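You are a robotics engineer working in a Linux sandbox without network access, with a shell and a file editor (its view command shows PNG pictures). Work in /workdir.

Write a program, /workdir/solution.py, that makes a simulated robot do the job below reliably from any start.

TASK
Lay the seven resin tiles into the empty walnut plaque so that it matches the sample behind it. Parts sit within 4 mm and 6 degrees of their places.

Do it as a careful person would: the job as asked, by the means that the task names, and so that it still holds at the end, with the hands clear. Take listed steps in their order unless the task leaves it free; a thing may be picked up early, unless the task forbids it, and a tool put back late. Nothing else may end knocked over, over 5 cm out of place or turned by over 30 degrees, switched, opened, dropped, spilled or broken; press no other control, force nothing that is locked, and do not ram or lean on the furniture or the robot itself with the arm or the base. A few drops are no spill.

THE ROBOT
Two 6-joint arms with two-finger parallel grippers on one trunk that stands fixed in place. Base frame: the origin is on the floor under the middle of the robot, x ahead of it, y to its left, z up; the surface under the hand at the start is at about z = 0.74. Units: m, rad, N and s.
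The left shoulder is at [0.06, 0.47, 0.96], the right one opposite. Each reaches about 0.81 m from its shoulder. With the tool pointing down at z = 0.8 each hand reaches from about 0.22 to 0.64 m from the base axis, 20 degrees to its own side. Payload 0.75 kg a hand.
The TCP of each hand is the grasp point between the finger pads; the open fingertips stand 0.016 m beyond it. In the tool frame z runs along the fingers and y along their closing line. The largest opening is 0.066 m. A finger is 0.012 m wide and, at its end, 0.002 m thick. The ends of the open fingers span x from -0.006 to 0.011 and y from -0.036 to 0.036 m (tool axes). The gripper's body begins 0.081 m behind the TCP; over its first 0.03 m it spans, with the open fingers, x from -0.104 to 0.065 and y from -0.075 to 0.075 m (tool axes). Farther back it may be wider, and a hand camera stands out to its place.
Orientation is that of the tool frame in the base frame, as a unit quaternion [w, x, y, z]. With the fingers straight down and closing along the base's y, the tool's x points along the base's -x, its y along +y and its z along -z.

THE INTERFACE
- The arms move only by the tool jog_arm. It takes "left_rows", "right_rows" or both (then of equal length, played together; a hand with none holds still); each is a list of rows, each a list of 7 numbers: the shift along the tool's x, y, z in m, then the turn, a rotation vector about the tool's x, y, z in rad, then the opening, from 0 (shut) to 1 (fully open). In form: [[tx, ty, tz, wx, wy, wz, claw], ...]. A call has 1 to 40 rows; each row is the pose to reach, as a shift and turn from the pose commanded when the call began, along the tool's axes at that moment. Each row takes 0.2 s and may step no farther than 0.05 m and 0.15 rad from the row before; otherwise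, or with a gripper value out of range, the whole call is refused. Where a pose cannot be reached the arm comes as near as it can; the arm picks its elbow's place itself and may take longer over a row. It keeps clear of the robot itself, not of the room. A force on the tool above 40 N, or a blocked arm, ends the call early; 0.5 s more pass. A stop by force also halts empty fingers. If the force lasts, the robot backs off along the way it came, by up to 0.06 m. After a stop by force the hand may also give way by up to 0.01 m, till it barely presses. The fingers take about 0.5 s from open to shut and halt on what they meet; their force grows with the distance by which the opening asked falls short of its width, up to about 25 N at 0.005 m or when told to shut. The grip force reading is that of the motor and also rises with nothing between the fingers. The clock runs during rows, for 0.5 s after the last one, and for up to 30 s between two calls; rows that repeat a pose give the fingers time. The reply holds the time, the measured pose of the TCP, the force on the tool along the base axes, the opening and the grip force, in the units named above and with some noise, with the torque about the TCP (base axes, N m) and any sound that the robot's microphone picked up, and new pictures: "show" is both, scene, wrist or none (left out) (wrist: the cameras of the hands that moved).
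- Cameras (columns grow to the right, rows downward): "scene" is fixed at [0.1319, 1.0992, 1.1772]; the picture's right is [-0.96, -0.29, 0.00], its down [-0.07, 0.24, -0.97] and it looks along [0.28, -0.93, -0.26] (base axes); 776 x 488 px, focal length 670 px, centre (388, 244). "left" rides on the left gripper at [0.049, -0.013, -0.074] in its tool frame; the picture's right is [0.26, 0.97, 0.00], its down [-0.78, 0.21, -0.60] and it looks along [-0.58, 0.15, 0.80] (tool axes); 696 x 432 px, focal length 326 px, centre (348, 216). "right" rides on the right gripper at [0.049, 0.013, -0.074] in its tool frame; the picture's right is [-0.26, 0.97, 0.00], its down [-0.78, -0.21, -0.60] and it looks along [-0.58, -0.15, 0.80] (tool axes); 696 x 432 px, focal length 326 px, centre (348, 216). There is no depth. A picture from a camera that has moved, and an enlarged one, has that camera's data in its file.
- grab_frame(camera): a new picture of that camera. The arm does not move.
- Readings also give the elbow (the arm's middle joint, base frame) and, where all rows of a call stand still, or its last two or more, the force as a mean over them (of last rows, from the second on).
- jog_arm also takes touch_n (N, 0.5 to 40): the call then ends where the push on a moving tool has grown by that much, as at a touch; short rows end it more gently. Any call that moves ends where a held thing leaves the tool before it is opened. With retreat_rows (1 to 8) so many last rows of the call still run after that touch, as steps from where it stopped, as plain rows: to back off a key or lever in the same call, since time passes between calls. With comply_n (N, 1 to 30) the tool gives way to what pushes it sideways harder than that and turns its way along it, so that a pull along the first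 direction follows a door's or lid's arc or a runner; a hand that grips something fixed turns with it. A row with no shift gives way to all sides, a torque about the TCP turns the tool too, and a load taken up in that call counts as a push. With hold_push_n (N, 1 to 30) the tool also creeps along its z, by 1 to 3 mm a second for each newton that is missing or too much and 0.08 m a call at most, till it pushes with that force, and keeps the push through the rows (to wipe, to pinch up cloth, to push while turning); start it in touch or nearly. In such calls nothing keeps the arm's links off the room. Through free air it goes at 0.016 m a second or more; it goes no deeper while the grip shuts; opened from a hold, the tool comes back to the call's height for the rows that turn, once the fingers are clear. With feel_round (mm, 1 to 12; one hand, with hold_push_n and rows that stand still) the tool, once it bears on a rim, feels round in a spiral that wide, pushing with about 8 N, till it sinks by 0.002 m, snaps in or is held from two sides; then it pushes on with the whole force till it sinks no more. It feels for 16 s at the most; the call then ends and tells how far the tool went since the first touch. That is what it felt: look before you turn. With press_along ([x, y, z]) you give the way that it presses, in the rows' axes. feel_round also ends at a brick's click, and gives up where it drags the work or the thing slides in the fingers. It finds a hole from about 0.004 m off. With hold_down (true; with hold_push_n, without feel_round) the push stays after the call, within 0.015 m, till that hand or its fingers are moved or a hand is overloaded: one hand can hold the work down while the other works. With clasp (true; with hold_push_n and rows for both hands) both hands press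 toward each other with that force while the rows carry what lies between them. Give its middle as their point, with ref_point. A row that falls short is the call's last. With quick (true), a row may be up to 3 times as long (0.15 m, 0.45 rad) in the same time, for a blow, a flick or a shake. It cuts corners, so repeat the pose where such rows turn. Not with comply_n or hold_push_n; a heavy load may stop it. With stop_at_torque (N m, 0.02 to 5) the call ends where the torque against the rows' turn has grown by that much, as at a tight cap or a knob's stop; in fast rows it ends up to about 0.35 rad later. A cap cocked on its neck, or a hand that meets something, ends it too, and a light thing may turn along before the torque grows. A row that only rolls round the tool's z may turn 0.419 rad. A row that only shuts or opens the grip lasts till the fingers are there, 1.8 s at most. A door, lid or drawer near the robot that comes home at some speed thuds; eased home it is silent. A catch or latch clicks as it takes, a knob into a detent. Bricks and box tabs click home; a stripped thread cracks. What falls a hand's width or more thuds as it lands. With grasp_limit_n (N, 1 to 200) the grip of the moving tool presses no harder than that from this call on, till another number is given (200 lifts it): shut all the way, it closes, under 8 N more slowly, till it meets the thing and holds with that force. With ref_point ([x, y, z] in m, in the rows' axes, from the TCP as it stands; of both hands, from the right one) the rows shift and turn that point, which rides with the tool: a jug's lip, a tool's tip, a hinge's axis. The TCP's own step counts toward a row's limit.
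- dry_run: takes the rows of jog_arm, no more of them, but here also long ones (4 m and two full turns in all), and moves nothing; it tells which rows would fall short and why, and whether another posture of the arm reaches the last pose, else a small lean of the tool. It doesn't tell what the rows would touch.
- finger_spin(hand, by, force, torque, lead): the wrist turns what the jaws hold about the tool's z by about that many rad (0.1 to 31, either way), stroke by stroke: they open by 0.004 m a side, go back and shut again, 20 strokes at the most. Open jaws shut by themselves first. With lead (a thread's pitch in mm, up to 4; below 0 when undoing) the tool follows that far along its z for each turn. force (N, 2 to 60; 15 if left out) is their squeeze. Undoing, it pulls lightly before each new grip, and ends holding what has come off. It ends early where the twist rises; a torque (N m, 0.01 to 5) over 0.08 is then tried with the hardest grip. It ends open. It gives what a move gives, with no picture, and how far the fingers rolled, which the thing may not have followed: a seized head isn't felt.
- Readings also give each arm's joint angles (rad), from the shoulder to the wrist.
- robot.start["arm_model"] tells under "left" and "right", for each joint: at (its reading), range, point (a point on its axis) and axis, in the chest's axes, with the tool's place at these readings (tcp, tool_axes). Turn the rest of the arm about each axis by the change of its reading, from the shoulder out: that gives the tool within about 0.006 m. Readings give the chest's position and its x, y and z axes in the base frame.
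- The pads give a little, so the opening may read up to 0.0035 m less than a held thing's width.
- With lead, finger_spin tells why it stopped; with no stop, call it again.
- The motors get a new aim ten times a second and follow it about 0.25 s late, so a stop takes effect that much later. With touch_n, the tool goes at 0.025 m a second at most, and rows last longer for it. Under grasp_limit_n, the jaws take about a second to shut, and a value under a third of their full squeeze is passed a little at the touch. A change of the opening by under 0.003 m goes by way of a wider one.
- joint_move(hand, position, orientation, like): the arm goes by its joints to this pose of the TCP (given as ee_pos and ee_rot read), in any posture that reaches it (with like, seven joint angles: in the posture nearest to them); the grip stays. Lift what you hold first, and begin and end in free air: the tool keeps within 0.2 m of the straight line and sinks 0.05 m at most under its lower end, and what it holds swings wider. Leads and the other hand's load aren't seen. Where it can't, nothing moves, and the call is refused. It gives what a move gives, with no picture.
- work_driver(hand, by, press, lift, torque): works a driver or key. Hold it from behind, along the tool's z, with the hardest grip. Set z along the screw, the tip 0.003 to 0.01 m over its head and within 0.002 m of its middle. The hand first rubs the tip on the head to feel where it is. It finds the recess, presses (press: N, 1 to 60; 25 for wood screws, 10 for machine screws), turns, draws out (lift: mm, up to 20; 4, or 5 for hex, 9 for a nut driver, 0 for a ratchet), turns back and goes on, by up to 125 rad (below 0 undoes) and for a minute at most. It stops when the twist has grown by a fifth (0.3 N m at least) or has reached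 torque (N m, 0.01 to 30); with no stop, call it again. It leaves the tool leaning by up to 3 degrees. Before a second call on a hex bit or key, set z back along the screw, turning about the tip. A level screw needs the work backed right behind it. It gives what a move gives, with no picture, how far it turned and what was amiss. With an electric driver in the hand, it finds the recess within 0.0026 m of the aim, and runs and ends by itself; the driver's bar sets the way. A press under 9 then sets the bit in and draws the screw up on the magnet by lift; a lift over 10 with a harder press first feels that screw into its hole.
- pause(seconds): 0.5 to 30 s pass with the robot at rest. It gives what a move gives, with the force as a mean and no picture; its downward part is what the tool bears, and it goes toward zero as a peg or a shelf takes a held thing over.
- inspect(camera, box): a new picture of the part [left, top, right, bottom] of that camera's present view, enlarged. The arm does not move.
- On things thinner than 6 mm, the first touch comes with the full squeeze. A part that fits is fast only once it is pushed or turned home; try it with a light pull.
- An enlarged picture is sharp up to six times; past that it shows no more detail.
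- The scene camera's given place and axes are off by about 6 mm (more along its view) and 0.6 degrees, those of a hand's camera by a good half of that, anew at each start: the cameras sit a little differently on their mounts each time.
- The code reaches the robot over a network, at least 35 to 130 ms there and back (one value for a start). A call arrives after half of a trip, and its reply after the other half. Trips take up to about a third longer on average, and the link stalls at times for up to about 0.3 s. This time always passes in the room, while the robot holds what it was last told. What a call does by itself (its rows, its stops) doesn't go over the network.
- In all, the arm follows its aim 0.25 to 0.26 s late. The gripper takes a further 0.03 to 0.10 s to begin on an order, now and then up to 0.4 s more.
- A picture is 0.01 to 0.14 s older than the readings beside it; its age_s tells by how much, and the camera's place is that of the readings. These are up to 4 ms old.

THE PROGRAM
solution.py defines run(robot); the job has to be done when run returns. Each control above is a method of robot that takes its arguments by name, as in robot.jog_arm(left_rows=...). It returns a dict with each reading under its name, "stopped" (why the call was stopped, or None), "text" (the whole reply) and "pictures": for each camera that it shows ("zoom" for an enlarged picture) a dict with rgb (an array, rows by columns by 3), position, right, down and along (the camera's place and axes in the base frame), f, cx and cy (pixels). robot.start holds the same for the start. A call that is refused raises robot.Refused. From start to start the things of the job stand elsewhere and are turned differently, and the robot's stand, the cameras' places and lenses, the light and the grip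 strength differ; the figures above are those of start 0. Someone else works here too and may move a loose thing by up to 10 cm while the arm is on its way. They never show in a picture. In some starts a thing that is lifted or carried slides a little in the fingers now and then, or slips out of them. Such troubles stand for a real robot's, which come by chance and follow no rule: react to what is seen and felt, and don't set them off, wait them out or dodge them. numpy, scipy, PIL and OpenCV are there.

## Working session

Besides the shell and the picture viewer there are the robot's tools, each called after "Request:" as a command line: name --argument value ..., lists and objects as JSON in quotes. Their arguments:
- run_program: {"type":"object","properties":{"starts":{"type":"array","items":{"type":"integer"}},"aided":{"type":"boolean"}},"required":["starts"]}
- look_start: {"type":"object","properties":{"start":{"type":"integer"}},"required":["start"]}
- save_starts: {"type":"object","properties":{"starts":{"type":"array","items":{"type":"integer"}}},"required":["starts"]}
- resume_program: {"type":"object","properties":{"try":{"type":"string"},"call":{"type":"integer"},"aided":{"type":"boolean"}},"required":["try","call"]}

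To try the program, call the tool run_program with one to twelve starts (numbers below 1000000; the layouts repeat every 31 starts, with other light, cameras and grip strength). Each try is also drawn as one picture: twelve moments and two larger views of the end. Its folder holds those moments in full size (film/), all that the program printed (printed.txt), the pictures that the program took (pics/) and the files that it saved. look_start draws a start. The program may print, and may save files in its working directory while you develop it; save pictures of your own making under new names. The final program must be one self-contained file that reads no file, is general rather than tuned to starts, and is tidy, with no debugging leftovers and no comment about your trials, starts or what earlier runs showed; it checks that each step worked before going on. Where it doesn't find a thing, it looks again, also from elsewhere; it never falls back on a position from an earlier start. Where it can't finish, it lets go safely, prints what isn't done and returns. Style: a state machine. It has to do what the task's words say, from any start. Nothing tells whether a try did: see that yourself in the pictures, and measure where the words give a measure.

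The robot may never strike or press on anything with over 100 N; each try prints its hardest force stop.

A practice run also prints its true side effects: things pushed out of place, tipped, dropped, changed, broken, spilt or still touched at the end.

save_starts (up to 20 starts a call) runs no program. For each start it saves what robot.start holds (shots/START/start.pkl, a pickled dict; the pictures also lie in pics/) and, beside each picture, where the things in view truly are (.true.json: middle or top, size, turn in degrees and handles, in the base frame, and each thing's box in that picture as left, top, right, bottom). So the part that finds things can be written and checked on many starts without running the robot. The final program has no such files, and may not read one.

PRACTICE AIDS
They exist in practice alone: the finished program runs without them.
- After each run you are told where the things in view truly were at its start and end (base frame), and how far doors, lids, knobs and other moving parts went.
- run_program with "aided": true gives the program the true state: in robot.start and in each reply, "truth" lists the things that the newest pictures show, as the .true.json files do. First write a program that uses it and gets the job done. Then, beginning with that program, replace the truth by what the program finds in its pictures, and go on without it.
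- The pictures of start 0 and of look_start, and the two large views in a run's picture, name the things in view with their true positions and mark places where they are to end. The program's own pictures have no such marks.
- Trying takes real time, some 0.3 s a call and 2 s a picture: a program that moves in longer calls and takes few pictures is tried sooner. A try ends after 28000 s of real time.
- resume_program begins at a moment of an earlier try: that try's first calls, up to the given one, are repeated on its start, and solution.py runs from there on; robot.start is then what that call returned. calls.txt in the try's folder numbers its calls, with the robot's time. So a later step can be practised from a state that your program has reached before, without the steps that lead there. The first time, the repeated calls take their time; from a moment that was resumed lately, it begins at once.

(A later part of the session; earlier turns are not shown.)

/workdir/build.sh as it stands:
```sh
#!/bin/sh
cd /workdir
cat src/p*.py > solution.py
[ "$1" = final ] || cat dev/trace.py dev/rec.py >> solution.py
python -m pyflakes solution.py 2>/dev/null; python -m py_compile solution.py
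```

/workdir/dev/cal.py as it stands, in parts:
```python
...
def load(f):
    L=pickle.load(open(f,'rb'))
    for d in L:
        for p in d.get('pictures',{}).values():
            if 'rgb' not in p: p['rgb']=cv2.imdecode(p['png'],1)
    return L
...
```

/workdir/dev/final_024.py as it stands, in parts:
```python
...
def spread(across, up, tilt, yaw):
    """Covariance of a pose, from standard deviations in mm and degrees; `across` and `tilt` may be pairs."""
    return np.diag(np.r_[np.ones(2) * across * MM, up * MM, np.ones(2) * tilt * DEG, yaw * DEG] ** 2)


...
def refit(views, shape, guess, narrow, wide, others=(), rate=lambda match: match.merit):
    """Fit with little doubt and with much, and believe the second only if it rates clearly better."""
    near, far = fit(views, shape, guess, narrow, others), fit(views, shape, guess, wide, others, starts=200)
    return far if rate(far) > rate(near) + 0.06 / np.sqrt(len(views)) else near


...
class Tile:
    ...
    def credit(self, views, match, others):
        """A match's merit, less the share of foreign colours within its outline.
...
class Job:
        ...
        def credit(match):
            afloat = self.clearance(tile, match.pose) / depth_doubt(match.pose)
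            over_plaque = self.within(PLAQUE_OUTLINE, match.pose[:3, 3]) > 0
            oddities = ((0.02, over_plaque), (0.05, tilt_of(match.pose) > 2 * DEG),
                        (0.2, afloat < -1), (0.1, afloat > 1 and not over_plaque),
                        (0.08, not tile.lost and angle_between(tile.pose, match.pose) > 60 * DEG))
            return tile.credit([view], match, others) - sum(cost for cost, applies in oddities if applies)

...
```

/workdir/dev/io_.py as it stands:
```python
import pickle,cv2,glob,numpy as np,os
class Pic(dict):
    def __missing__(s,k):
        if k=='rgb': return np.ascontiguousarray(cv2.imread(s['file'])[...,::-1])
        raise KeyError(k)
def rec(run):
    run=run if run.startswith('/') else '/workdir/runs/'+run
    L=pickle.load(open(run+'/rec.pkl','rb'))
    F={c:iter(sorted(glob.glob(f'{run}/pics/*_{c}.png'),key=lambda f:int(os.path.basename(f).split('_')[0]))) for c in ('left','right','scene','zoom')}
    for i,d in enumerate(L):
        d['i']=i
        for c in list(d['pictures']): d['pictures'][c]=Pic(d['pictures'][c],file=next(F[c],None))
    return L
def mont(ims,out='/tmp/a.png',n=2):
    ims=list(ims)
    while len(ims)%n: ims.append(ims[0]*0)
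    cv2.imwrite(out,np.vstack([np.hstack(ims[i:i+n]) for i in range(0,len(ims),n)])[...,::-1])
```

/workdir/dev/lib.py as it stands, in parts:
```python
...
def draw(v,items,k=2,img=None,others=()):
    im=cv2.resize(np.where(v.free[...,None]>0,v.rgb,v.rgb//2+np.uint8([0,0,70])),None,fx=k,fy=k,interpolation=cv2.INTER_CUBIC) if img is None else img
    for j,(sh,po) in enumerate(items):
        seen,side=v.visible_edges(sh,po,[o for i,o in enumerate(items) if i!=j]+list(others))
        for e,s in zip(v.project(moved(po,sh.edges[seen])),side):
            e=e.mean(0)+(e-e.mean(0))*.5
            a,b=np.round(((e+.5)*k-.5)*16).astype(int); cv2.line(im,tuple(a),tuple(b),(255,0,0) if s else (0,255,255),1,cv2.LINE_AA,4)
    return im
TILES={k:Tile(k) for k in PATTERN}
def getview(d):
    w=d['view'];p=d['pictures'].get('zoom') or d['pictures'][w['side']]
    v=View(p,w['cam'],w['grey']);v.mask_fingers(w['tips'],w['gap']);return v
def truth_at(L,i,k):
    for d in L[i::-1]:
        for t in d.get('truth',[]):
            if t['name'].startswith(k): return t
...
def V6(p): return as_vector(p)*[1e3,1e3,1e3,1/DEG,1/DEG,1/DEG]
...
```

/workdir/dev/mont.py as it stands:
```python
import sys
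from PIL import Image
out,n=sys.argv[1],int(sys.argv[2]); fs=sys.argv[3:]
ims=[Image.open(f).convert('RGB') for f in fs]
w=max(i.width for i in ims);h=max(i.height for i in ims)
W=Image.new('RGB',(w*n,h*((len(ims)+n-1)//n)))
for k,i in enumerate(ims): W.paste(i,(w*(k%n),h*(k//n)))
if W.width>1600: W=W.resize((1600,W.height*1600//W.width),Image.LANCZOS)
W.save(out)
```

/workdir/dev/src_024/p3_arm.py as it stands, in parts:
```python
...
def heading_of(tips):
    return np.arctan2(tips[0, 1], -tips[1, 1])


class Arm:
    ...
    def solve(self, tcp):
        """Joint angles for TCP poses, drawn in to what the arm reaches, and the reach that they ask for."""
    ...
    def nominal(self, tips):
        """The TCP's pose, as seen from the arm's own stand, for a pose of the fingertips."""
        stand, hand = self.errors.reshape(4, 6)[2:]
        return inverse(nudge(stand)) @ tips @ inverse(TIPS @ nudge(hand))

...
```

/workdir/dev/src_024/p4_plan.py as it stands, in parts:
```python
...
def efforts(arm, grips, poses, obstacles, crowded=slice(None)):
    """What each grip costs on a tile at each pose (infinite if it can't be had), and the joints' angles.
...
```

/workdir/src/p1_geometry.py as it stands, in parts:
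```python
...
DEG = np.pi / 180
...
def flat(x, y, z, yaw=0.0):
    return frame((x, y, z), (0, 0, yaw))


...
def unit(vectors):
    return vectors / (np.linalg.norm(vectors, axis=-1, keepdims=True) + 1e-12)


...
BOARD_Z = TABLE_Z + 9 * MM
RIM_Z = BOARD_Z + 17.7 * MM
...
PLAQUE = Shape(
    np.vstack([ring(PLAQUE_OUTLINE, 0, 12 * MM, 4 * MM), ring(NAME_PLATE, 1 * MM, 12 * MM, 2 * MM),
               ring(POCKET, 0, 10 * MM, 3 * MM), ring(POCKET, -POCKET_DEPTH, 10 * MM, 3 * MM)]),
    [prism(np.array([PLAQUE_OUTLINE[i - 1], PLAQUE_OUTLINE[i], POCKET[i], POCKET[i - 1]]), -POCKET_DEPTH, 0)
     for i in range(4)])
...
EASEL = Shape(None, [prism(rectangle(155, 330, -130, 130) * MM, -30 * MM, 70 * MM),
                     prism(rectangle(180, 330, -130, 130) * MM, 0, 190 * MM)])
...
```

View /workdir/runs/025_start331/film.png

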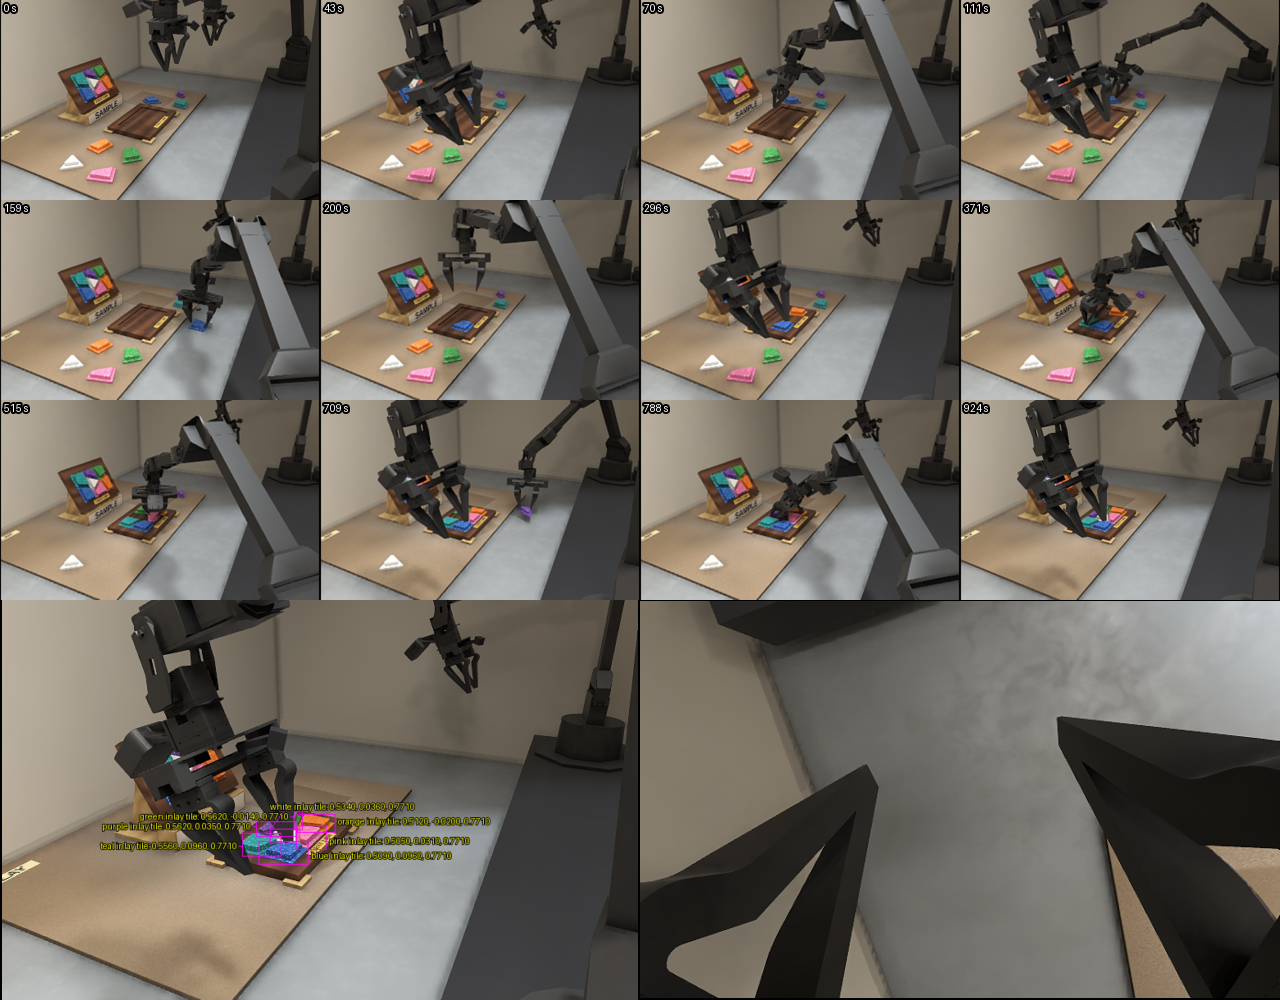

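```bash
cd /workdir; ./build.sh; cat > dev/v1.py <<'E'
from lib import *
class A(Arm):
    def __init__(s,side):
        s.side=side;s.sign=1 if side=='left' else -1;s.shoulder=np.array([.06,.47*s.sign,.96]);s.errors=np.zeros(24)
ARMS=[A('left'),A('right')]
if __name__=='__main__':
    plaque=flat(.532,-.01,RIM_Z)
    t=TILES['orange'];f=t.corners
    t.pose=flat(.67,.044,BOARD_Z,92*DEG)@flat(*-(f.max(0)+f.min(0))/2)
    for arm in ARMS:
      for g in t.grips:
        tips=t.pose@g.pose
        j,r=arm.solve(arm.nominal(tips))
        c0=efforts(arm,[g],t.pose[None],[])[0][0,0]
        c1=efforts(arm,[g],t.pose[None],[(PLAQUE,plaque)])[0][0,0]
        c2=efforts(arm,[g],t.pose[None],[(EASEL,plaque)])[0][0,0]
        if r<.63: print(arm.side,'head %.0f lean %.0f w %.1f reach %.3f'%(heading_of(tips)/DEG,np.arcsin(g.pose[2,0])/DEG,g.width*1e3,r),j,'%.1f %.1f %.1f'%(c0,c1,c2))
E
cd dev; python v1.py
```

```text
left head -178 lean -48 w 49.3 reach 0.629 [-0.77  1.34  0.45  0.78  0.86 -1.17] inf inf inf
```

Request:
run_program --starts '[326,327,331]' --aided true

```text
start 326: the program ran to its end; ended at 621 s after 261 calls; force stops 0; side effects: none; picture: runs/026_start326/film.png
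truly, at the start (base frame, m): green inlay tile middle [0.458, 0.189, 0.758], turned -60.0 degrees; pink inlay tile middle [0.486, 0.289, 0.758], turned -165.0 degrees; orange inlay tile middle [0.57, 0.193, 0.758], turned -25.0 degrees; white inlay tile middle [0.598, 0.283, 0.758], turned -50.0 degrees; teal inlay tile middle [0.468, -0.205, 0.758], turned -170.0 degrees; purple inlay tile middle [0.512, -0.387, 0.757], turned 119.0 degrees; blue inlay tile middle [0.587, -0.219, 0.758], turned -55.0 degrees; empty walnut plaque middle [0.532, -0.01, 0.758], turned -90.0 degrees; inlay work board middle [0.672, -0.01, 0.748], turned -90.0 degrees
truly, at the end (base frame, m): green inlay tile middle [0.561, -0.062, 0.771], turned -90.0 degrees; pink inlay tile middle [0.504, -0.019, 0.771], turned -90.0 degrees; orange inlay tile middle [0.511, -0.069, 0.771], turned -90.0 degrees; white inlay tile middle [0.532, -0.013, 0.771], turned -90.0 degrees; teal inlay tile middle [0.555, 0.047, 0.771], turned -90.0 degrees; purple inlay tile middle [0.562, -0.013, 0.771], turned -90.0 degrees; blue inlay tile middle [0.509, 0.046, 0.771], turned -90.0 degrees
All seven tiles are in place.

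start 327: the program ran to its end; ended at 714 s after 306 calls; force stops 0; side effects: none; picture: runs/026_start327/film.png
truly, at the start (base frame, m): green inlay tile middle [0.458, 0.189, 0.758], turned -60.0 degrees; pink inlay tile middle [0.486, 0.289, 0.758], turned -165.0 degrees; orange inlay tile middle [0.57, 0.193, 0.758], turned -25.0 degrees; white inlay tile middle [0.596, 0.295, 0.758], turned -156.0 degrees; teal inlay tile middle [0.468, -0.205, 0.758], turned -170.0 degrees; purple inlay tile middle [0.51, -0.351, 0.758], turned -109.0 degrees; blue inlay tile middle [0.588, -0.208, 0.758], turned -144.0 degrees; empty walnut plaque middle [0.532, -0.01, 0.758], turned -90.0 degrees; inlay work board middle [0.672, -0.01, 0.748], turned -90.0 degrees
truly, at the end (base frame, m): green inlay tile middle [0.559, -0.063, 0.771], turned -89.0 degrees; pink inlay tile middle [0.502, -0.02, 0.771], turned -90.0 degrees; orange inlay tile middle [0.51, -0.069, 0.771], turned -90.0 degrees; white inlay tile middle [0.53, -0.015, 0.771], turned -90.0 degrees; teal inlay tile middle [0.553, 0.046, 0.771], turned -91.0 degrees; purple inlay tile middle [0.56, -0.013, 0.771], turned -90.0 degrees; blue inlay tile middle [0.507, 0.046, 0.771], turned -90.0 degrees
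All seven tiles are in place.

start 331: the program ran to its end; ended at 1002 s after 397 calls; force stops 0; side effects: none; picture: runs/026_start331/film.png
truly, at the start (base frame, m): green inlay tile middle [0.458, 0.239, 0.758], turned -60.0 degrees; pink inlay tile middle [0.486, 0.339, 0.758], turned -165.0 degrees; orange inlay tile middle [0.57, 0.243, 0.758], turned -25.0 degrees; white inlay tile middle [0.598, 0.333, 0.758], turned -50.0 degrees; teal inlay tile middle [0.468, -0.155, 0.758], turned -170.0 degrees; purple inlay tile middle [0.503, -0.27, 0.758], turned -40.0 degrees; blue inlay tile middle [0.593, -0.137, 0.758], turned 57.0 degrees; empty walnut plaque middle [0.532, 0.04, 0.758], turned -90.0 degrees
truly, at the end (base frame, m): green inlay tile middle [0.558, -0.015, 0.771], turned -90.0 degrees; pink inlay tile middle [0.502, 0.032, 0.771], turned -90.0 degrees; orange inlay tile middle [0.509, -0.021, 0.771], turned -90.0 degrees; white inlay tile middle [0.531, 0.035, 0.771], turned -90.0 degrees; teal inlay tile middle [0.554, 0.095, 0.771], turned -90.0 degrees; purple inlay tile middle [0.56, 0.035, 0.771], turned -90.0 degrees; blue inlay tile middle [0.509, 0.095, 0.771], turned -91.0 degrees
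All seven tiles are in place.
```

```bash
cd /workdir; ls runs/025_start327/pics | grep png | tr '\n' ' ' | cut -c300-800; cd runs/025_start327/pics; for f in 08[0-9]_left 09[0-9]_left 10[0-9]_left 11[0-9]_left; do :; done; for f in $(ls 09*_left.json 10*_left.json); do echo $f $(cut -c1-45 $f); done; cd /workdir; cat > solution.py <<'E'
def run(robot):
    print(robot.start["text"][:1500])
    for c in ("scene", "left", "right"):
        robot.grab_frame(camera=c)
E
cp solution.py dev/probe.py; grep -c . runs/026_start331/out.txt; grep -n "A move\|plan" runs/026_start331/out.txt | cut -c1-150
```

```text
57_right.png 065_right.png 074_left.png 078_left.png 080_left.png 081_left.png 085_left.png 091_left.png 093_left.png 094_zoom.png 095_left.png 097_zoom.png 099_left.png 104_left.png 109_left.png 110_left.png 115_left.png 122_left.png 126_right.png 130_right.png 131_right.png 139_right.png 145_left.png 150_left.png 151_left.png 152_left.png 164_left.png 166_left.png 167_zoom.png 168_left.png 170_zoom.png 171_left.png 175_left.png 178_left.png 179_left.png 184_left.png 185_left.png 193_left.png 19
091_left.json {"position": [0.493, 0.0499, 0.9364], "right"
093_left.json {"position": [0.4272, 0.1264, 0.9975], "right
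095_left.json {"position": [0.3366, 0.0207, 0.978], "right"
099_left.json {"position": [0.5723, 0.1501, 0.8949], "right
104_left.json {"position": [0.6209, 0.1677, 0.903], "right"
109_left.json {"position": [0.6325, 0.1636, 0.8938], "right
166
4:#27-30 98s search>plan lost []
5:#31-30 98s plan>approach == blue right stop c8.1 h-90 l18 w42.3 room 4.1 seated False
12:#46-47 142s withdraw>plan
13:#48-47 142s plan>approach == blue left FINAL c3.4 h-180 l-6 w43.4 room 4.1 seated False
22:#66-69 190s inspect>plan bl(-0.7,1.1,0.2)
23:#70-69 190s plan>approach == orange left FINAL c6.9 h-74 l30 w50.3 room 4.1 seated False
32:#94-98 255s inspect>plan bl(-0.8,1.2,0.2) or(-0.7,-0.6,0.1)
33:#99-98 255s plan>approach == teal right stop c7.5 h-180 l-6 w43.4 room 2.9 seated False
40:#114-115 295s withdraw>plan
41:#116-115 295s plan>approach == teal left FINAL c3.7 h0 l18 w43.4 room 2.9 seated False
50:#135-139 350s inspect>plan bl(-0.8,1.2,0.4) or(-0.6,-0.5,0.1) te(0.8,0.3,-0.3)
51:#140-139 350s plan>approach == green left stop c9.4 h180 l6 w43.2 room 2.5 seated False
58:#153-154 384s withdraw>plan
59:#155-154 384s plan>approach == green right FINAL c5.7 h12 l36 w43.2 room 2.5 seated False
68:#178-182 449s inspect>plan bl(-0.7,1.0,0.2) or(-0.6,-0.9,0.3) te(0.7,0.1,-0.3) gr(0.9,-0.4,0.4)
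69:#183-182 449s plan>approach == pink left FINAL c5.0 h-62 l18 w34.7 room 1.7 seated False
78:#204-208 505s inspect>plan bl(-0.8,1.3,0.3) or(-0.5,-0.9,0.4) te(0.8,0.5,-0.3) gr(0.8,0.0,0.6) pi(-0.1,-1.3,0.6)
79:#209-208 505s plan>approach == green right FINAL c4.5 h12 l36 w43.2 room 2.3 seated True
85:#223-227 548s inspect>plan bl(-0.6,1.1,0.1) or(-0.5,-1.0,0.4) te(0.8,0.1,-0.3) gr(0.6,-0.0,0.8) pi(-0.1,-1.3,0.6)
86:#228-227 548s plan>approach == green right FINAL c4.5 h12 l36 w43.2 room 2.3 seated True
92:#239-243 585s inspect>plan bl(-0.6,1.1,0.1) or(-0.5,-1.0,0.4) te(0.7,0.1,-0.3) gr(0.5,-0.7,1.0) pi(-0.1,-1.4,0.6)
93:#244-243 585s plan>approach == purple right stop c10.5 h62 l-6 w26.4 room 1.2 seated False
100:#259-260 624s withdraw>plan
101:#261-260 624s plan>approach == purple left stop c9.5 h-118 l-0 w26.4 room 1.2 seated False
108:#277-278 665s withdraw>plan
109:#279-278 665s plan>approach == purple left FINAL c6.2 h0 l39 w37.2 room 1.2 seated False
111:#281-281 675s search>plan lost [] purple at 318.4 192.1 739.0 -0.0 -0.0 150.1 tilt 0
112:#282-281 675s plan>approach == purple left FINAL c8.2 h0 l39 w37.2 room 1.2 seated False
114:#283-283 688s search>plan lost [] purple at 319.3 193.7 739.0 -0.1 0.0 149.7 tilt 0
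115:#284-283 688s plan>approach == purple left FINAL c10.2 h0 l39 w37.2 room 1.2 seated False
117:#285-285 707s search>plan lost [] purple at 319.3 193.2 739.0 -0.0 -0.0 150.3 tilt 0
118:#286-285 707s plan>approach == purple left FINAL c12.2 h0 l39 w37.2 room 1.2 seated False
120:#287-287 719s search>plan lost [] purple at 318.6 192.5 739.0 -0.0 0.1 149.9 tilt 0
121:#288-287 719s plan>approach == purple left FINAL c14.2 h0 l39 w37.2 room 1.2 seated False
122:#288-288 726s approach>plan at 319.1 193.1 743.2 7.3 1.0 150.8 tilt 5
123:#289-288 726s plan>approach == purple left FINAL c16.3 h0 l39 w37.2 room 1.2 seated False
126:#297-298 755s withdraw>plan
127:#299-298 755s plan>approach == purple left FINAL c16.6 h0 l39 w37.2 room 1.2 seated False
129:#300-300 768s search>plan lost [] purple at 319.5 193.3 739.0 -0.0 0.0 149.7 tilt 0
130:#301-300 768s plan>approach == purple left stop c18.1 h62 l6 w26.4 room 1.2 seated False
137:#313-314 810s withdraw>plan
138:#315-314 810s plan>approach == purple right FINAL c14.8 h-118 l-48 w26.4 room 1.2 seated False
146:#348-351 898s inspect>plan bl(0.5,0.4,-0.7) or(-1.0,-1.1,-0.0) te(1.0,0.9,0.4) gr(0.9,-1.1,-0.3) pi(-1.2,1.0,0.1) pu(-3.8,0.1,1.5)
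147:#352-351 898s plan>approach == purple right FINAL c17.0 h-118 l-48 w26.4 room 2.0 seated True
153:#366-369 935s inspect>plan bl(0.7,0.4,-0.7) or(-1.1,-1.1,0.1) te(1.5,0.9,0.7) gr(-1.5,-1.2,-0.4) pi(-1.0,1.0,-0.0) pu(1.2,-0.9,0.2)
154:#370-369 935s plan>approach == white left FINAL c3.4 h-62 l18 w32.2 room 1.6 seated False
163:#392-396 996s inspect>plan bl(0.9,1.1,-0.4) or(-0.9,-0.9,0.1) te(1.2,1.3,0.2) gr(-1.3,-0.6,-0.2) pi(-0.9,1.3,0.2) pu(1.3,-0.7,0.2) wh(0.3,-0.7,0.1
164:#397-396 996s plan>finish
```

Request:
resume_program --try "025_start331" --call 238

```text
start 331: the program ran to its end; ended at 602 s after 3 calls; force stops 1, the hardest at 40 N; side effects: inlay purple is still touched; inlay green is still touched; picture: runs/027_start331/film.png
truly, at the start (base frame, m): green inlay tile middle [0.458, 0.239, 0.758], turned -60.0 degrees; pink inlay tile middle [0.486, 0.339, 0.758], turned -165.0 degrees; orange inlay tile middle [0.57, 0.243, 0.758], turned -25.0 degrees; white inlay tile middle [0.598, 0.333, 0.758], turned -50.0 degrees; teal inlay tile middle [0.468, -0.155, 0.758], turned -170.0 degrees; purple inlay tile middle [0.503, -0.27, 0.758], turned -40.0 degrees; blue inlay tile middle [0.593, -0.137, 0.758], turned 57.0 degrees; empty walnut plaque middle [0.532, 0.04, 0.758], turned -90.0 degrees
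truly, at the end (base frame, m): green inlay tile middle [0.562, -0.013, 0.771], turned -90.0 degrees; pink inlay tile middle [0.505, 0.032, 0.771], turned -89.0 degrees; orange inlay tile middle [0.511, -0.019, 0.771], turned -90.0 degrees; white inlay tile middle [0.598, 0.333, 0.758], turned -50.0 degrees; teal inlay tile middle [0.554, 0.097, 0.771], turned -90.0 degrees; purple inlay tile middle [0.562, 0.038, 0.773], turned -90.0 degrees; blue inlay tile middle [0.508, 0.096, 0.771], turned -90.0 degrees; empty walnut plaque middle [0.532, 0.041, 0.758], turned -90.0 degrees; inlay work board middle [0.672, 0.04, 0.748], turned -90.0 degrees; finished sample middle [0.772, 0.04, 0.846], turned -90.0 degrees
time_s: 601.1
left_ee_pos: [0.3439, 0.4114, 0.9771]
left_ee_rot: [-0.231, 0.028, 0.973, 0.012]
left_ft_force: [2.6, -0.3, 1.6]
left_torque: [0.02, 0.12, -0.06]
left_finger_gap: 0.066
left_grasp_force: 0.1
left_joint angles: [0.175, 0.119, 0.0, 1.775, 0.044, 1.712, 0.112]
left_elbow: [0.1538, 0.4557, 1.2531]
right_ee_pos: [0.5802, 0.0109, 0.7968]
right_ee_rot: [0.359, -0.433, 0.794, 0.232]
right_ft_force: [6.6, 3.3, 1.3]
right_torque: [-0.41, 0.13, -0.19]
right_finger_gap: 0.0261
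right_grasp_force: 33.0
right_joint angles: [0.658, 1.077, 0.0, 0.929, 0.843, 0.431, -0.993]
right_elbow: [0.2904, -0.2921, 1.0497]
right joints allow a turn about the tool's z of: [4.014, -2.094]
chest position: [-0.0003, -0.0002, 0.9601]
chest axes: [[1.0, 0.0, 0.0003], [0.0, 1.0, 0.0002], [-0.0003, -0.0002, 1.0]]
stops so far: 1, the hardest at 40 N
stopped in row 15 (right hand): the force on the tool passed its limit at 40 N (the readings are from after the stop); the commanded pose is now the measured one
```

```bash
cd /workdir; cp dev/final_024.py solution.py; P=runs/025_start327/pics; python dev/mont.py /tmp/m1.png 2 $P/099_left.png $P/104_left.png $P/109_left.png $P/110_left.png $P/115_left.png $P/122_left.png; cd dev; cat > v2.py <<'E'
from lib import *
L=rec('026_start331')
ims=[]
for i in (280,282,288,299):
    d=L[i]
    if 'view' not in d: print(i,'no view'); continue
    v=getview(d);w=d['view']
    t=TILES['purple'];pose=w['tiles']['purple'][0]
    m=refit([v],t.shape,pose,spread(4,3,.4,4),spread(5,6,9,8))
    print(i,m.pieces,m.support,m.merit,t.credit([v],m,[]),V6(m.pose),truth_at(L,i,'purple')['centre'])
    ims.append(draw(v,[(t.shape,m.pose)],1))
mont(ims)
E
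python v2.py; sed -n 108,137p ../runs/026_start331/out.txt | grep -v "plan>" | cut -c1-150
```

```text
280 44 0.4389291436712489 0.4023517150319782 0.3990404567538325 [316.75 194.87 736.45  -0.    -0.02 150.46] [0.354, 0.177, 0.749]
282 44 0.569376561939193 0.5219285151109269 0.5184320116144233 [316.13 194.47 731.39   5.1    5.14 149.23] [0.354, 0.177, 0.749]
288 44 0.4364275756098524 0.40005861097569806 0.3967029062777115 [316.9  195.26 735.69   0.1    0.06 150.25] [0.354, 0.177, 0.749]
299 44 0.5272021951786727 0.4832686789137834 0.4801240248257331 [318.05 194.85 737.51  -2.59  -0.74 149.88] [0.354, 0.177, 0.749]
#277-278 665s withdraw>plan
#279-280 671s approach>search at 318.5 192.5 739.0 -0.0 0.1 149.8 tilt 0
#281-281 675s search>plan lost [] purple at 318.4 192.1 739.0 -0.0 -0.0 150.1 tilt 0
#282-282 682s approach>search at 318.4 192.1 739.0 -0.0 -0.0 150.1 tilt 0
#283-283 688s search>plan lost [] purple at 319.3 193.7 739.0 -0.1 0.0 149.7 tilt 0
#284-284 700s approach>search at 319.3 193.7 739.0 -0.1 0.0 149.7 tilt 0
#285-285 707s search>plan lost [] purple at 319.3 193.2 739.0 -0.0 -0.0 150.3 tilt 0
#286-286 712s approach>search at 319.3 193.2 739.0 -0.0 -0.0 150.3 tilt 0
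#287-287 719s search>plan lost [] purple at 318.6 192.5 739.0 -0.0 0.1 149.9 tilt 0
#288-288 726s approach>plan at 319.1 193.1 743.2 7.3 1.0 150.8 tilt 5
#289-289 732s approach>grasp at 319.6 193.0 743.0 6.9 0.9 151.1 tilt 5
#290-296 749s grasp>withdraw
#297-298 755s withdraw>plan
#299-299 761s approach>search at 319.1 193.7 740.5 -2.8 -0.5 148.9 tilt 2
#300-300 768s search>plan lost [] purple at 319.5 193.3 739.0 -0.0 0.0 149.7 tilt 0
#301-301 780s approach>grasp at 320.1 193.7 739.1 0.1 0.0 149.9 tilt 0
#302-304 788s grasp>lift gap 26.0 held 0.7 1.3 1.0 0.2 0.0 -0.2
#305-305 790s lift>carry gap 26.0 held 1.4 2.5 1.4 1.0 -0.5 -0.0
#306-307 796s carry>put_down gap 26.0 held 1.5 2.6 1.4 0.9 -0.5 0.1
#308-310 802s put_down>release rel 0.3 -0.1 0.3 0.0 -0.0 -0.0
#311-312 804s release>withdraw
#313-314 810s withdraw>plan
```

View /tmp/m1.png

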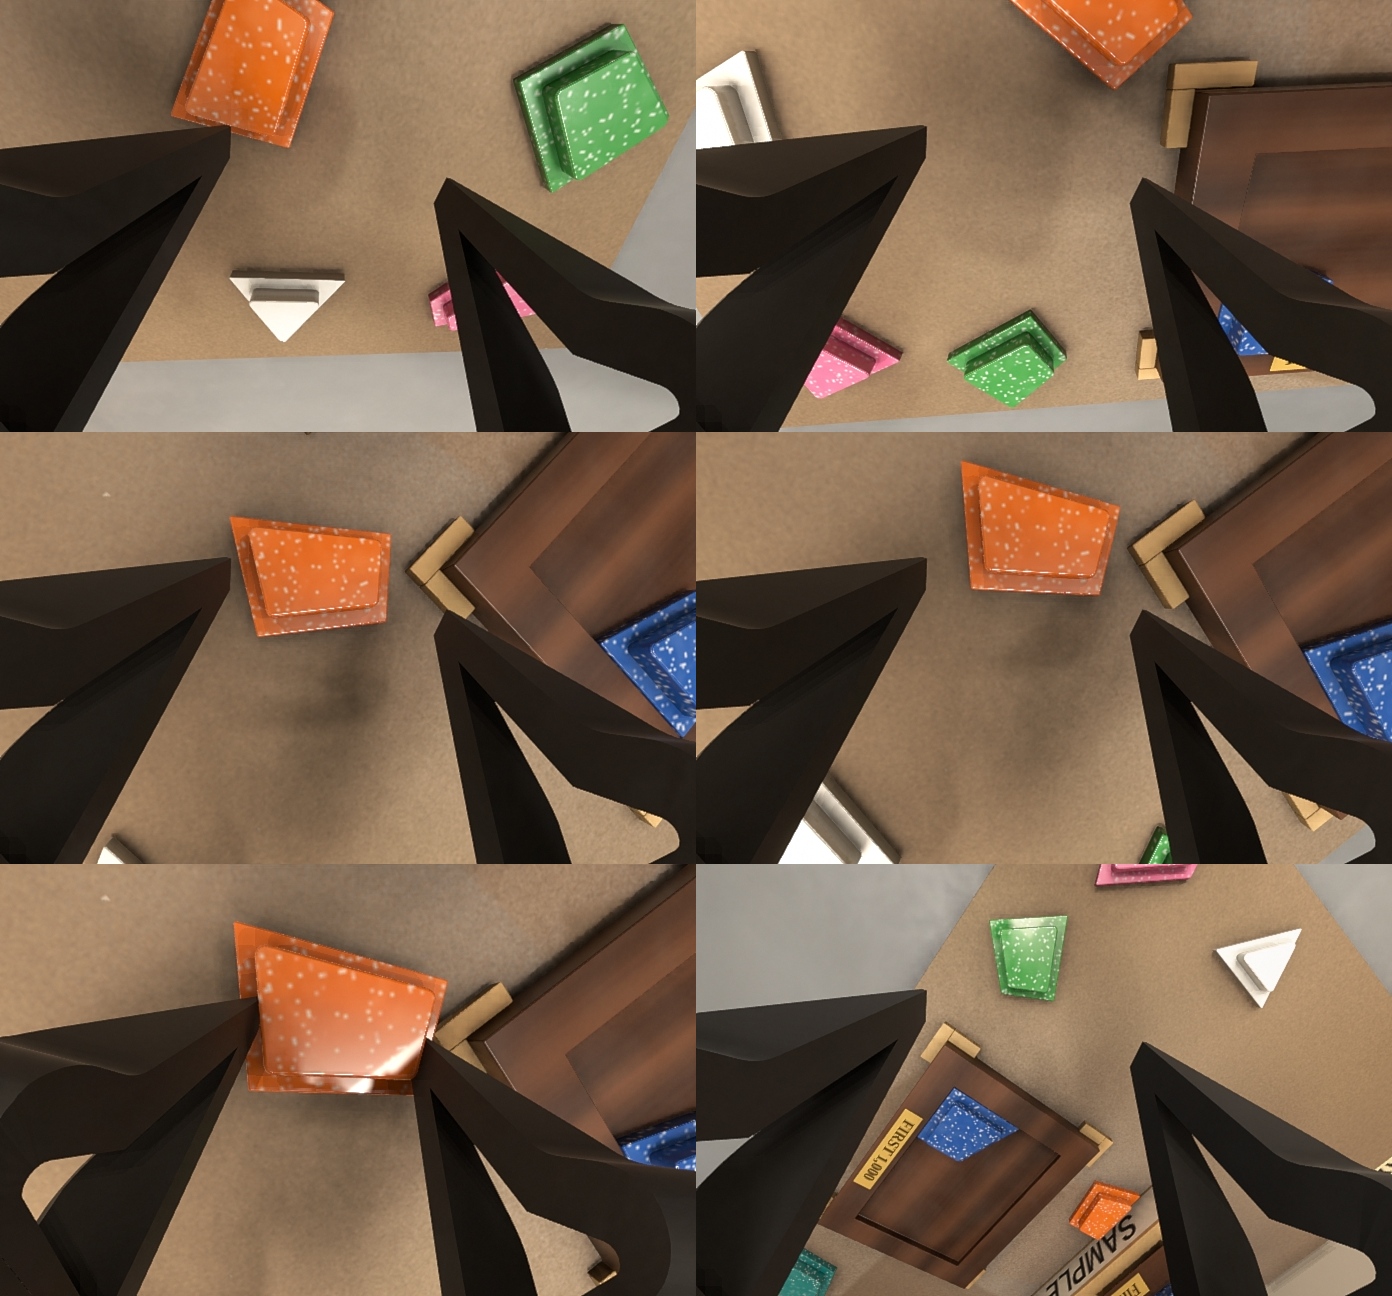

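View /tmp/a.png

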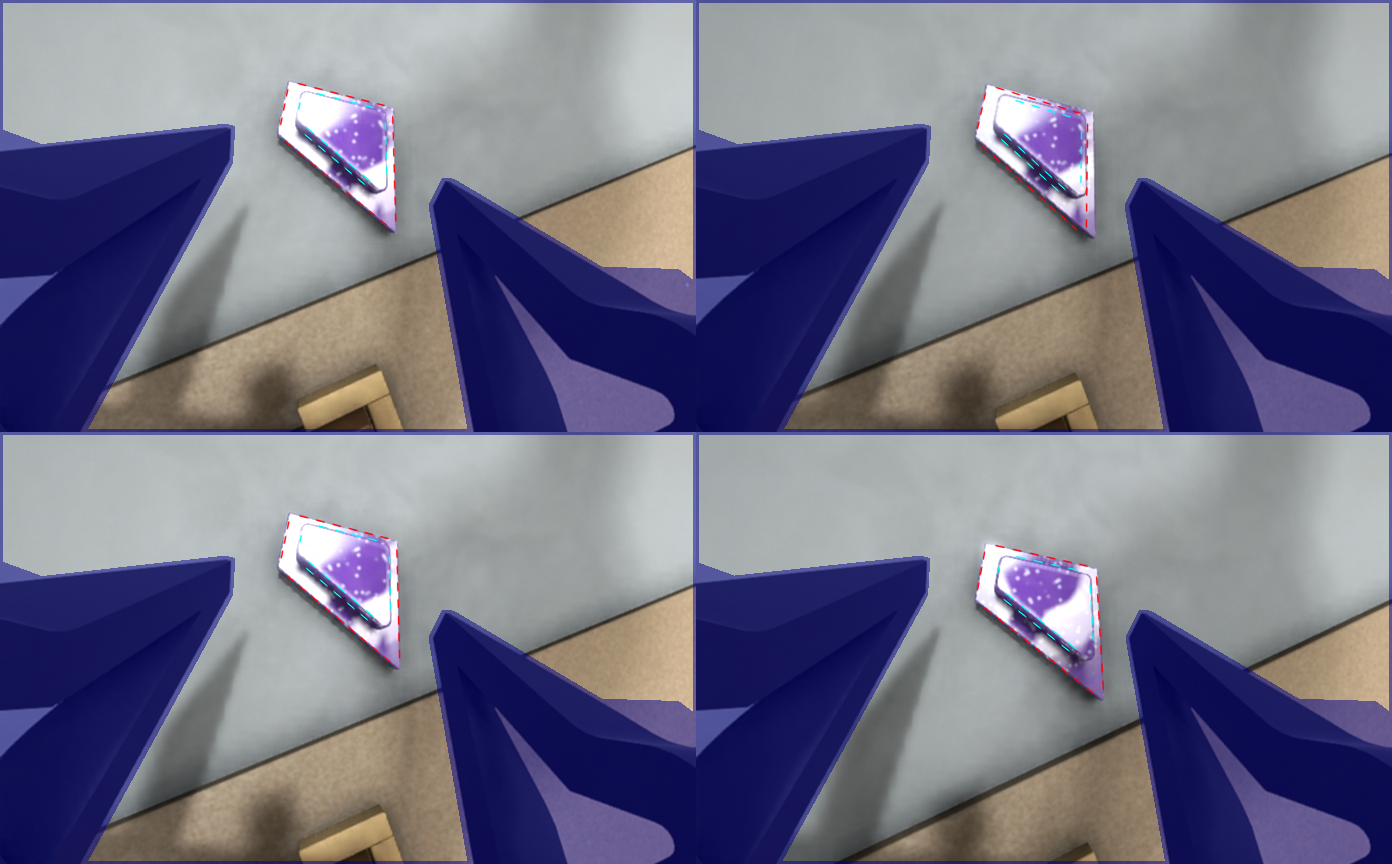

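```bash
cd /workdir/dev; cat > v3.py <<'E'
from lib import *
import re
for run in sorted(glob.glob('/workdir/runs/0[12]*')):
    if not os.path.exists(run+'/rec.pkl'): continue
    L=pickle.load(open(run+'/rec.pkl','rb'))
    for i,d in enumerate(L):
        if d.get('stopped') and 'left the tool' in d['stopped']:
            side='left' if 'left hand' in d['stopped'] else 'right'
            job=[j for e in L[:i] for j in e.get('job',[])]
            if not job: continue
            k=job[-1]['tile']
            rows=d['args'].get(side+'_rows')
            if rows is None or max(r[6] for r in rows)>0: continue
            tr=[t for e in L[i+1:i+8] for t in e.get('truth',[]) if t['name'].startswith(k)]
            if not tr: continue
            p=np.array(d[side+'_ee_pos']);R=Rotation.from_quat(np.roll(d[side+'_ee_rot'],-1)).as_matrix()
            c=np.array(tr[0]['centre']);dd=(c-p)*[1,1,0]
            y=unit(R[:,1]*[1,1,0]);x=np.array([-y[1],y[0],0])
            print(run[-12:],k[:3],job[-1]['state'],'gap %.0f'%(L[i-1][side+'_finger_gap']*1e3),'fall %.0f'%((p[2]-c[2])*1e3),'x %.0f y %.0f'%(dd@x*1e3,dd@y*1e3),'tilt',tr[0].get('tilt'))
E
python v3.py | sort -k2,2 -k5,5n; cat > v4.py <<'E'
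from v1 import *
plaque=flat(.532,-.01,RIM_Z)
ys=np.arange(0,.5,.03)
print('     ',' '.join('%3.0f'%(y*100) for y in ys))
for x in np.arange(.74,.58,-.02):
    row=[]
    for y in ys:
        ok=[]
        for t in TILES.values():
            poses=np.array([flat(x,y,BOARD_Z,a*DEG) for a in range(0,360,20)])
            c=np.minimum(*[efforts(a,t.grips,poses,[(PLAQUE,plaque),(EASEL,plaque)])[0].min(1) for a in ARMS])
            ok+=list(c<np.inf)
        row.append(np.mean(ok))
    print('%.2f '%x,' '.join('%3.0f'%(r*100) for r in row))
E
python v4.py; nproc
```

```text
/014_start13 blu carry gap 43 fall 34 x 39 y 53 tilt 8
016_start111 blu lift gap 43 fall 40 x 10 y -1 tilt 0
023_start157 blu carry gap 43 fall 73 x -22 y 99 tilt 0
023_start160 blu lift gap 43 fall 42 x -0 y -3 tilt 0
018_start130 gre carry gap 36 fall 72 x 21 y 24 tilt 0
015_start102 gre carry gap 41 fall 54 x 39 y -5 tilt 8
/014_start16 gre carry gap 42 fall 76 x -23 y -96 tilt 0
016_start111 gre carry gap 42 fall 38 x -40 y -54 tilt 1
/021_start20 gre carry gap 43 fall 60 x -89 y 25 tilt 0
015_start100 gre carry gap 43 fall 60 x -93 y -69 tilt 0
015_start102 gre carry gap 43 fall 65 x -19 y -71 tilt 15
015_start102 gre lift gap 43 fall 38 x 15 y 1 tilt 0
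018_start134 gre lift gap 43 fall 42 x 7 y -6 tilt 0
016_start115 ora carry gap 31 fall 73 x -34 y -62 tilt 0
023_start160 ora lift gap 32 fall 40 x 1 y 4 tilt 0
/014_start13 pin lift gap 34 fall 31 x 6 y 1 tilt 0
015_start102 pin carry gap 35 fall 57 x -71 y 18 tilt 0
018_start132 pin carry gap 35 fall 75 x -6 y 47 tilt 80
016_start123 pin lift gap 52 fall 42 x -9 y -6 tilt 0
/022_start20 pin carry gap 53 fall 73 x 38 y -15 tilt 13
018_start154 pur carry gap 26 fall 62 x -81 y 39 tilt 0
/019_start10 pur lift gap 38 fall 40 x -0 y 1 tilt 0
/022_start20 tea carry gap 43 fall 61 x -62 y 67 tilt 10
016_start123 tea lift gap 43 fall 41 x 7 y 5 tilt 0
023_start174 tea lift gap 43 fall 38 x 2 y 2 tilt 0
026_start327 tea carry gap 43 fall 70 x -77 y 43 tilt 0
026_start327 tea lift gap 43 fall 36 x 10 y 0 tilt 0
023_start174 tea carry gap 45 fall 65 x -33 y -76 tilt 0
023_start157 tea carry gap 46 fall 75 x -55 y -28 tilt 0
        0   3   6   9  12  15  18  21  24  27  30  33  36  39  42  45  48
0.74    0   0   0   0   0   0   0   4  23  59  75  83  90  92  94  95  96
0.72    0   0   0   0   0   0   9  55  75  88 100 100 100 100 100 100 100
0.70    0   0   0   0   2  25  74  91  95 100 100 100 100 100 100 100 100
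0.68    0   0   0   2  39  83  94  96 100 100 100 100 100 100 100 100 100
0.66    0   0   2  58  88  94  98 100 100 100 100 100 100 100 100 100 100
0.64    0   2  56  82  98 100 100 100 100 100 100 100 100 100 100 100 100
0.62    3  46  81 100 100 100 100 100 100 100 100 100 100 100 100 100 100
0.60   50  79 100 100 100 100 100 100 100 100 100 100 100 100 100 100 100
0.58   87  95 100 100 100 100 100 100 100 100 100 100 100 100 100 100 100
2
```

```bash
cd /workdir; cat > solution.py <<'E'
def run(robot):
    s = robot.start
    print({k: s[k] for k in ("left_ee_pos", "left_ee_rot", "left_finger_gap", "left_grasp_force", "stopped")})
    print([l for l in s["text"].split("\n") if "sound" in l or "heard" in l])
    for c in ("scene", "left"):
        robot.grab_frame(camera=c)
E
```

```text
(no output)
```

Request:
resume_program --try "025_start327" --call 87

```text
start 327: the program ran to its end; ended at 244 s after 2 calls; force stops 0; side effects: inlay orange is still touched; picture: runs/028_start327/film.png
truly, at the start (base frame, m): green inlay tile middle [0.458, 0.189, 0.758], turned -60.0 degrees; pink inlay tile middle [0.486, 0.289, 0.758], turned -165.0 degrees; orange inlay tile middle [0.57, 0.193, 0.758], turned -25.0 degrees; white inlay tile middle [0.596, 0.295, 0.758], turned -156.0 degrees; teal inlay tile middle [0.468, -0.205, 0.758], turned -170.0 degrees; purple inlay tile middle [0.51, -0.351, 0.758], turned -109.0 degrees; blue inlay tile middle [0.588, -0.208, 0.758], turned -144.0 degrees; empty walnut plaque middle [0.532, -0.01, 0.758], turned -90.0 degrees; inlay work board middle [0.672, -0.01, 0.748], turned -90.0 degrees
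truly, at the end (base frame, m): green inlay tile middle [0.458, 0.189, 0.758], turned -60.0 degrees; pink inlay tile middle [0.486, 0.289, 0.758], turned -165.0 degrees; orange inlay tile middle [0.651, 0.145, 0.78], turned -50.0 degrees; white inlay tile middle [0.596, 0.295, 0.758], turned -156.0 degrees; teal inlay tile middle [0.468, -0.205, 0.758], turned -170.0 degrees; purple inlay tile middle [0.51, -0.35, 0.758], turned -109.0 degrees; blue inlay tile middle [0.508, 0.046, 0.771], turned -90.0 degrees; inlay work board middle [0.672, -0.01, 0.748], turned -90.0 degrees; empty walnut plaque middle [0.532, -0.01, 0.758], turned -90.0 degrees; finished sample middle [0.772, -0.01, 0.846], turned -90.0 degrees
{'left_ee_pos': [0.6384, 0.1462, 0.7934], 'left_ee_rot': [0.091, 0.876, -0.41, 0.239], 'left_finger_gap': 0.0487, 'left_grasp_force': 32.8, 'stopped': None}
[]
```

Request:
resume_program --try "025_start327" --call 88

```text
start 327: the program ran to its end; ended at 246 s after 2 calls; force stops 0; side effects: none; picture: runs/029_start327/film.png
truly, at the start (base frame, m): green inlay tile middle [0.458, 0.189, 0.758], turned -60.0 degrees; pink inlay tile middle [0.486, 0.289, 0.758], turned -165.0 degrees; orange inlay tile middle [0.57, 0.193, 0.758], turned -25.0 degrees; white inlay tile middle [0.596, 0.295, 0.758], turned -156.0 degrees; teal inlay tile middle [0.468, -0.205, 0.758], turned -170.0 degrees; purple inlay tile middle [0.51, -0.351, 0.758], turned -109.0 degrees; blue inlay tile middle [0.588, -0.208, 0.758], turned -144.0 degrees; empty walnut plaque middle [0.532, -0.01, 0.758], turned -90.0 degrees; inlay work board middle [0.672, -0.01, 0.748], turned -90.0 degrees
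truly, at the end (base frame, m): green inlay tile middle [0.458, 0.189, 0.758], turned -60.0 degrees; pink inlay tile middle [0.486, 0.289, 0.758], turned -165.0 degrees; orange inlay tile middle [0.67, 0.044, 0.758], turned 2.0 degrees; white inlay tile middle [0.596, 0.295, 0.758], turned -156.0 degrees; teal inlay tile middle [0.468, -0.205, 0.758], turned -170.0 degrees; purple inlay tile middle [0.51, -0.35, 0.758], turned -109.0 degrees; blue inlay tile middle [0.508, 0.046, 0.771], turned -90.0 degrees; empty walnut plaque middle [0.532, -0.01, 0.758], turned -90.0 degrees; inlay work board middle [0.672, -0.01, 0.748], turned -90.0 degrees; finished sample middle [0.772, -0.01, 0.846], turned -90.0 degrees
{'left_ee_pos': [0.5294, 0.094, 0.8273], 'left_ee_rot': [0.117, 0.819, -0.514, 0.228], 'left_finger_gap': 0.0002, 'left_grasp_force': 25.8, 'stopped': 'stopped in row 9 (left hand): the held thing left the tool; the commanded pose is now the measured one'}
[]
```

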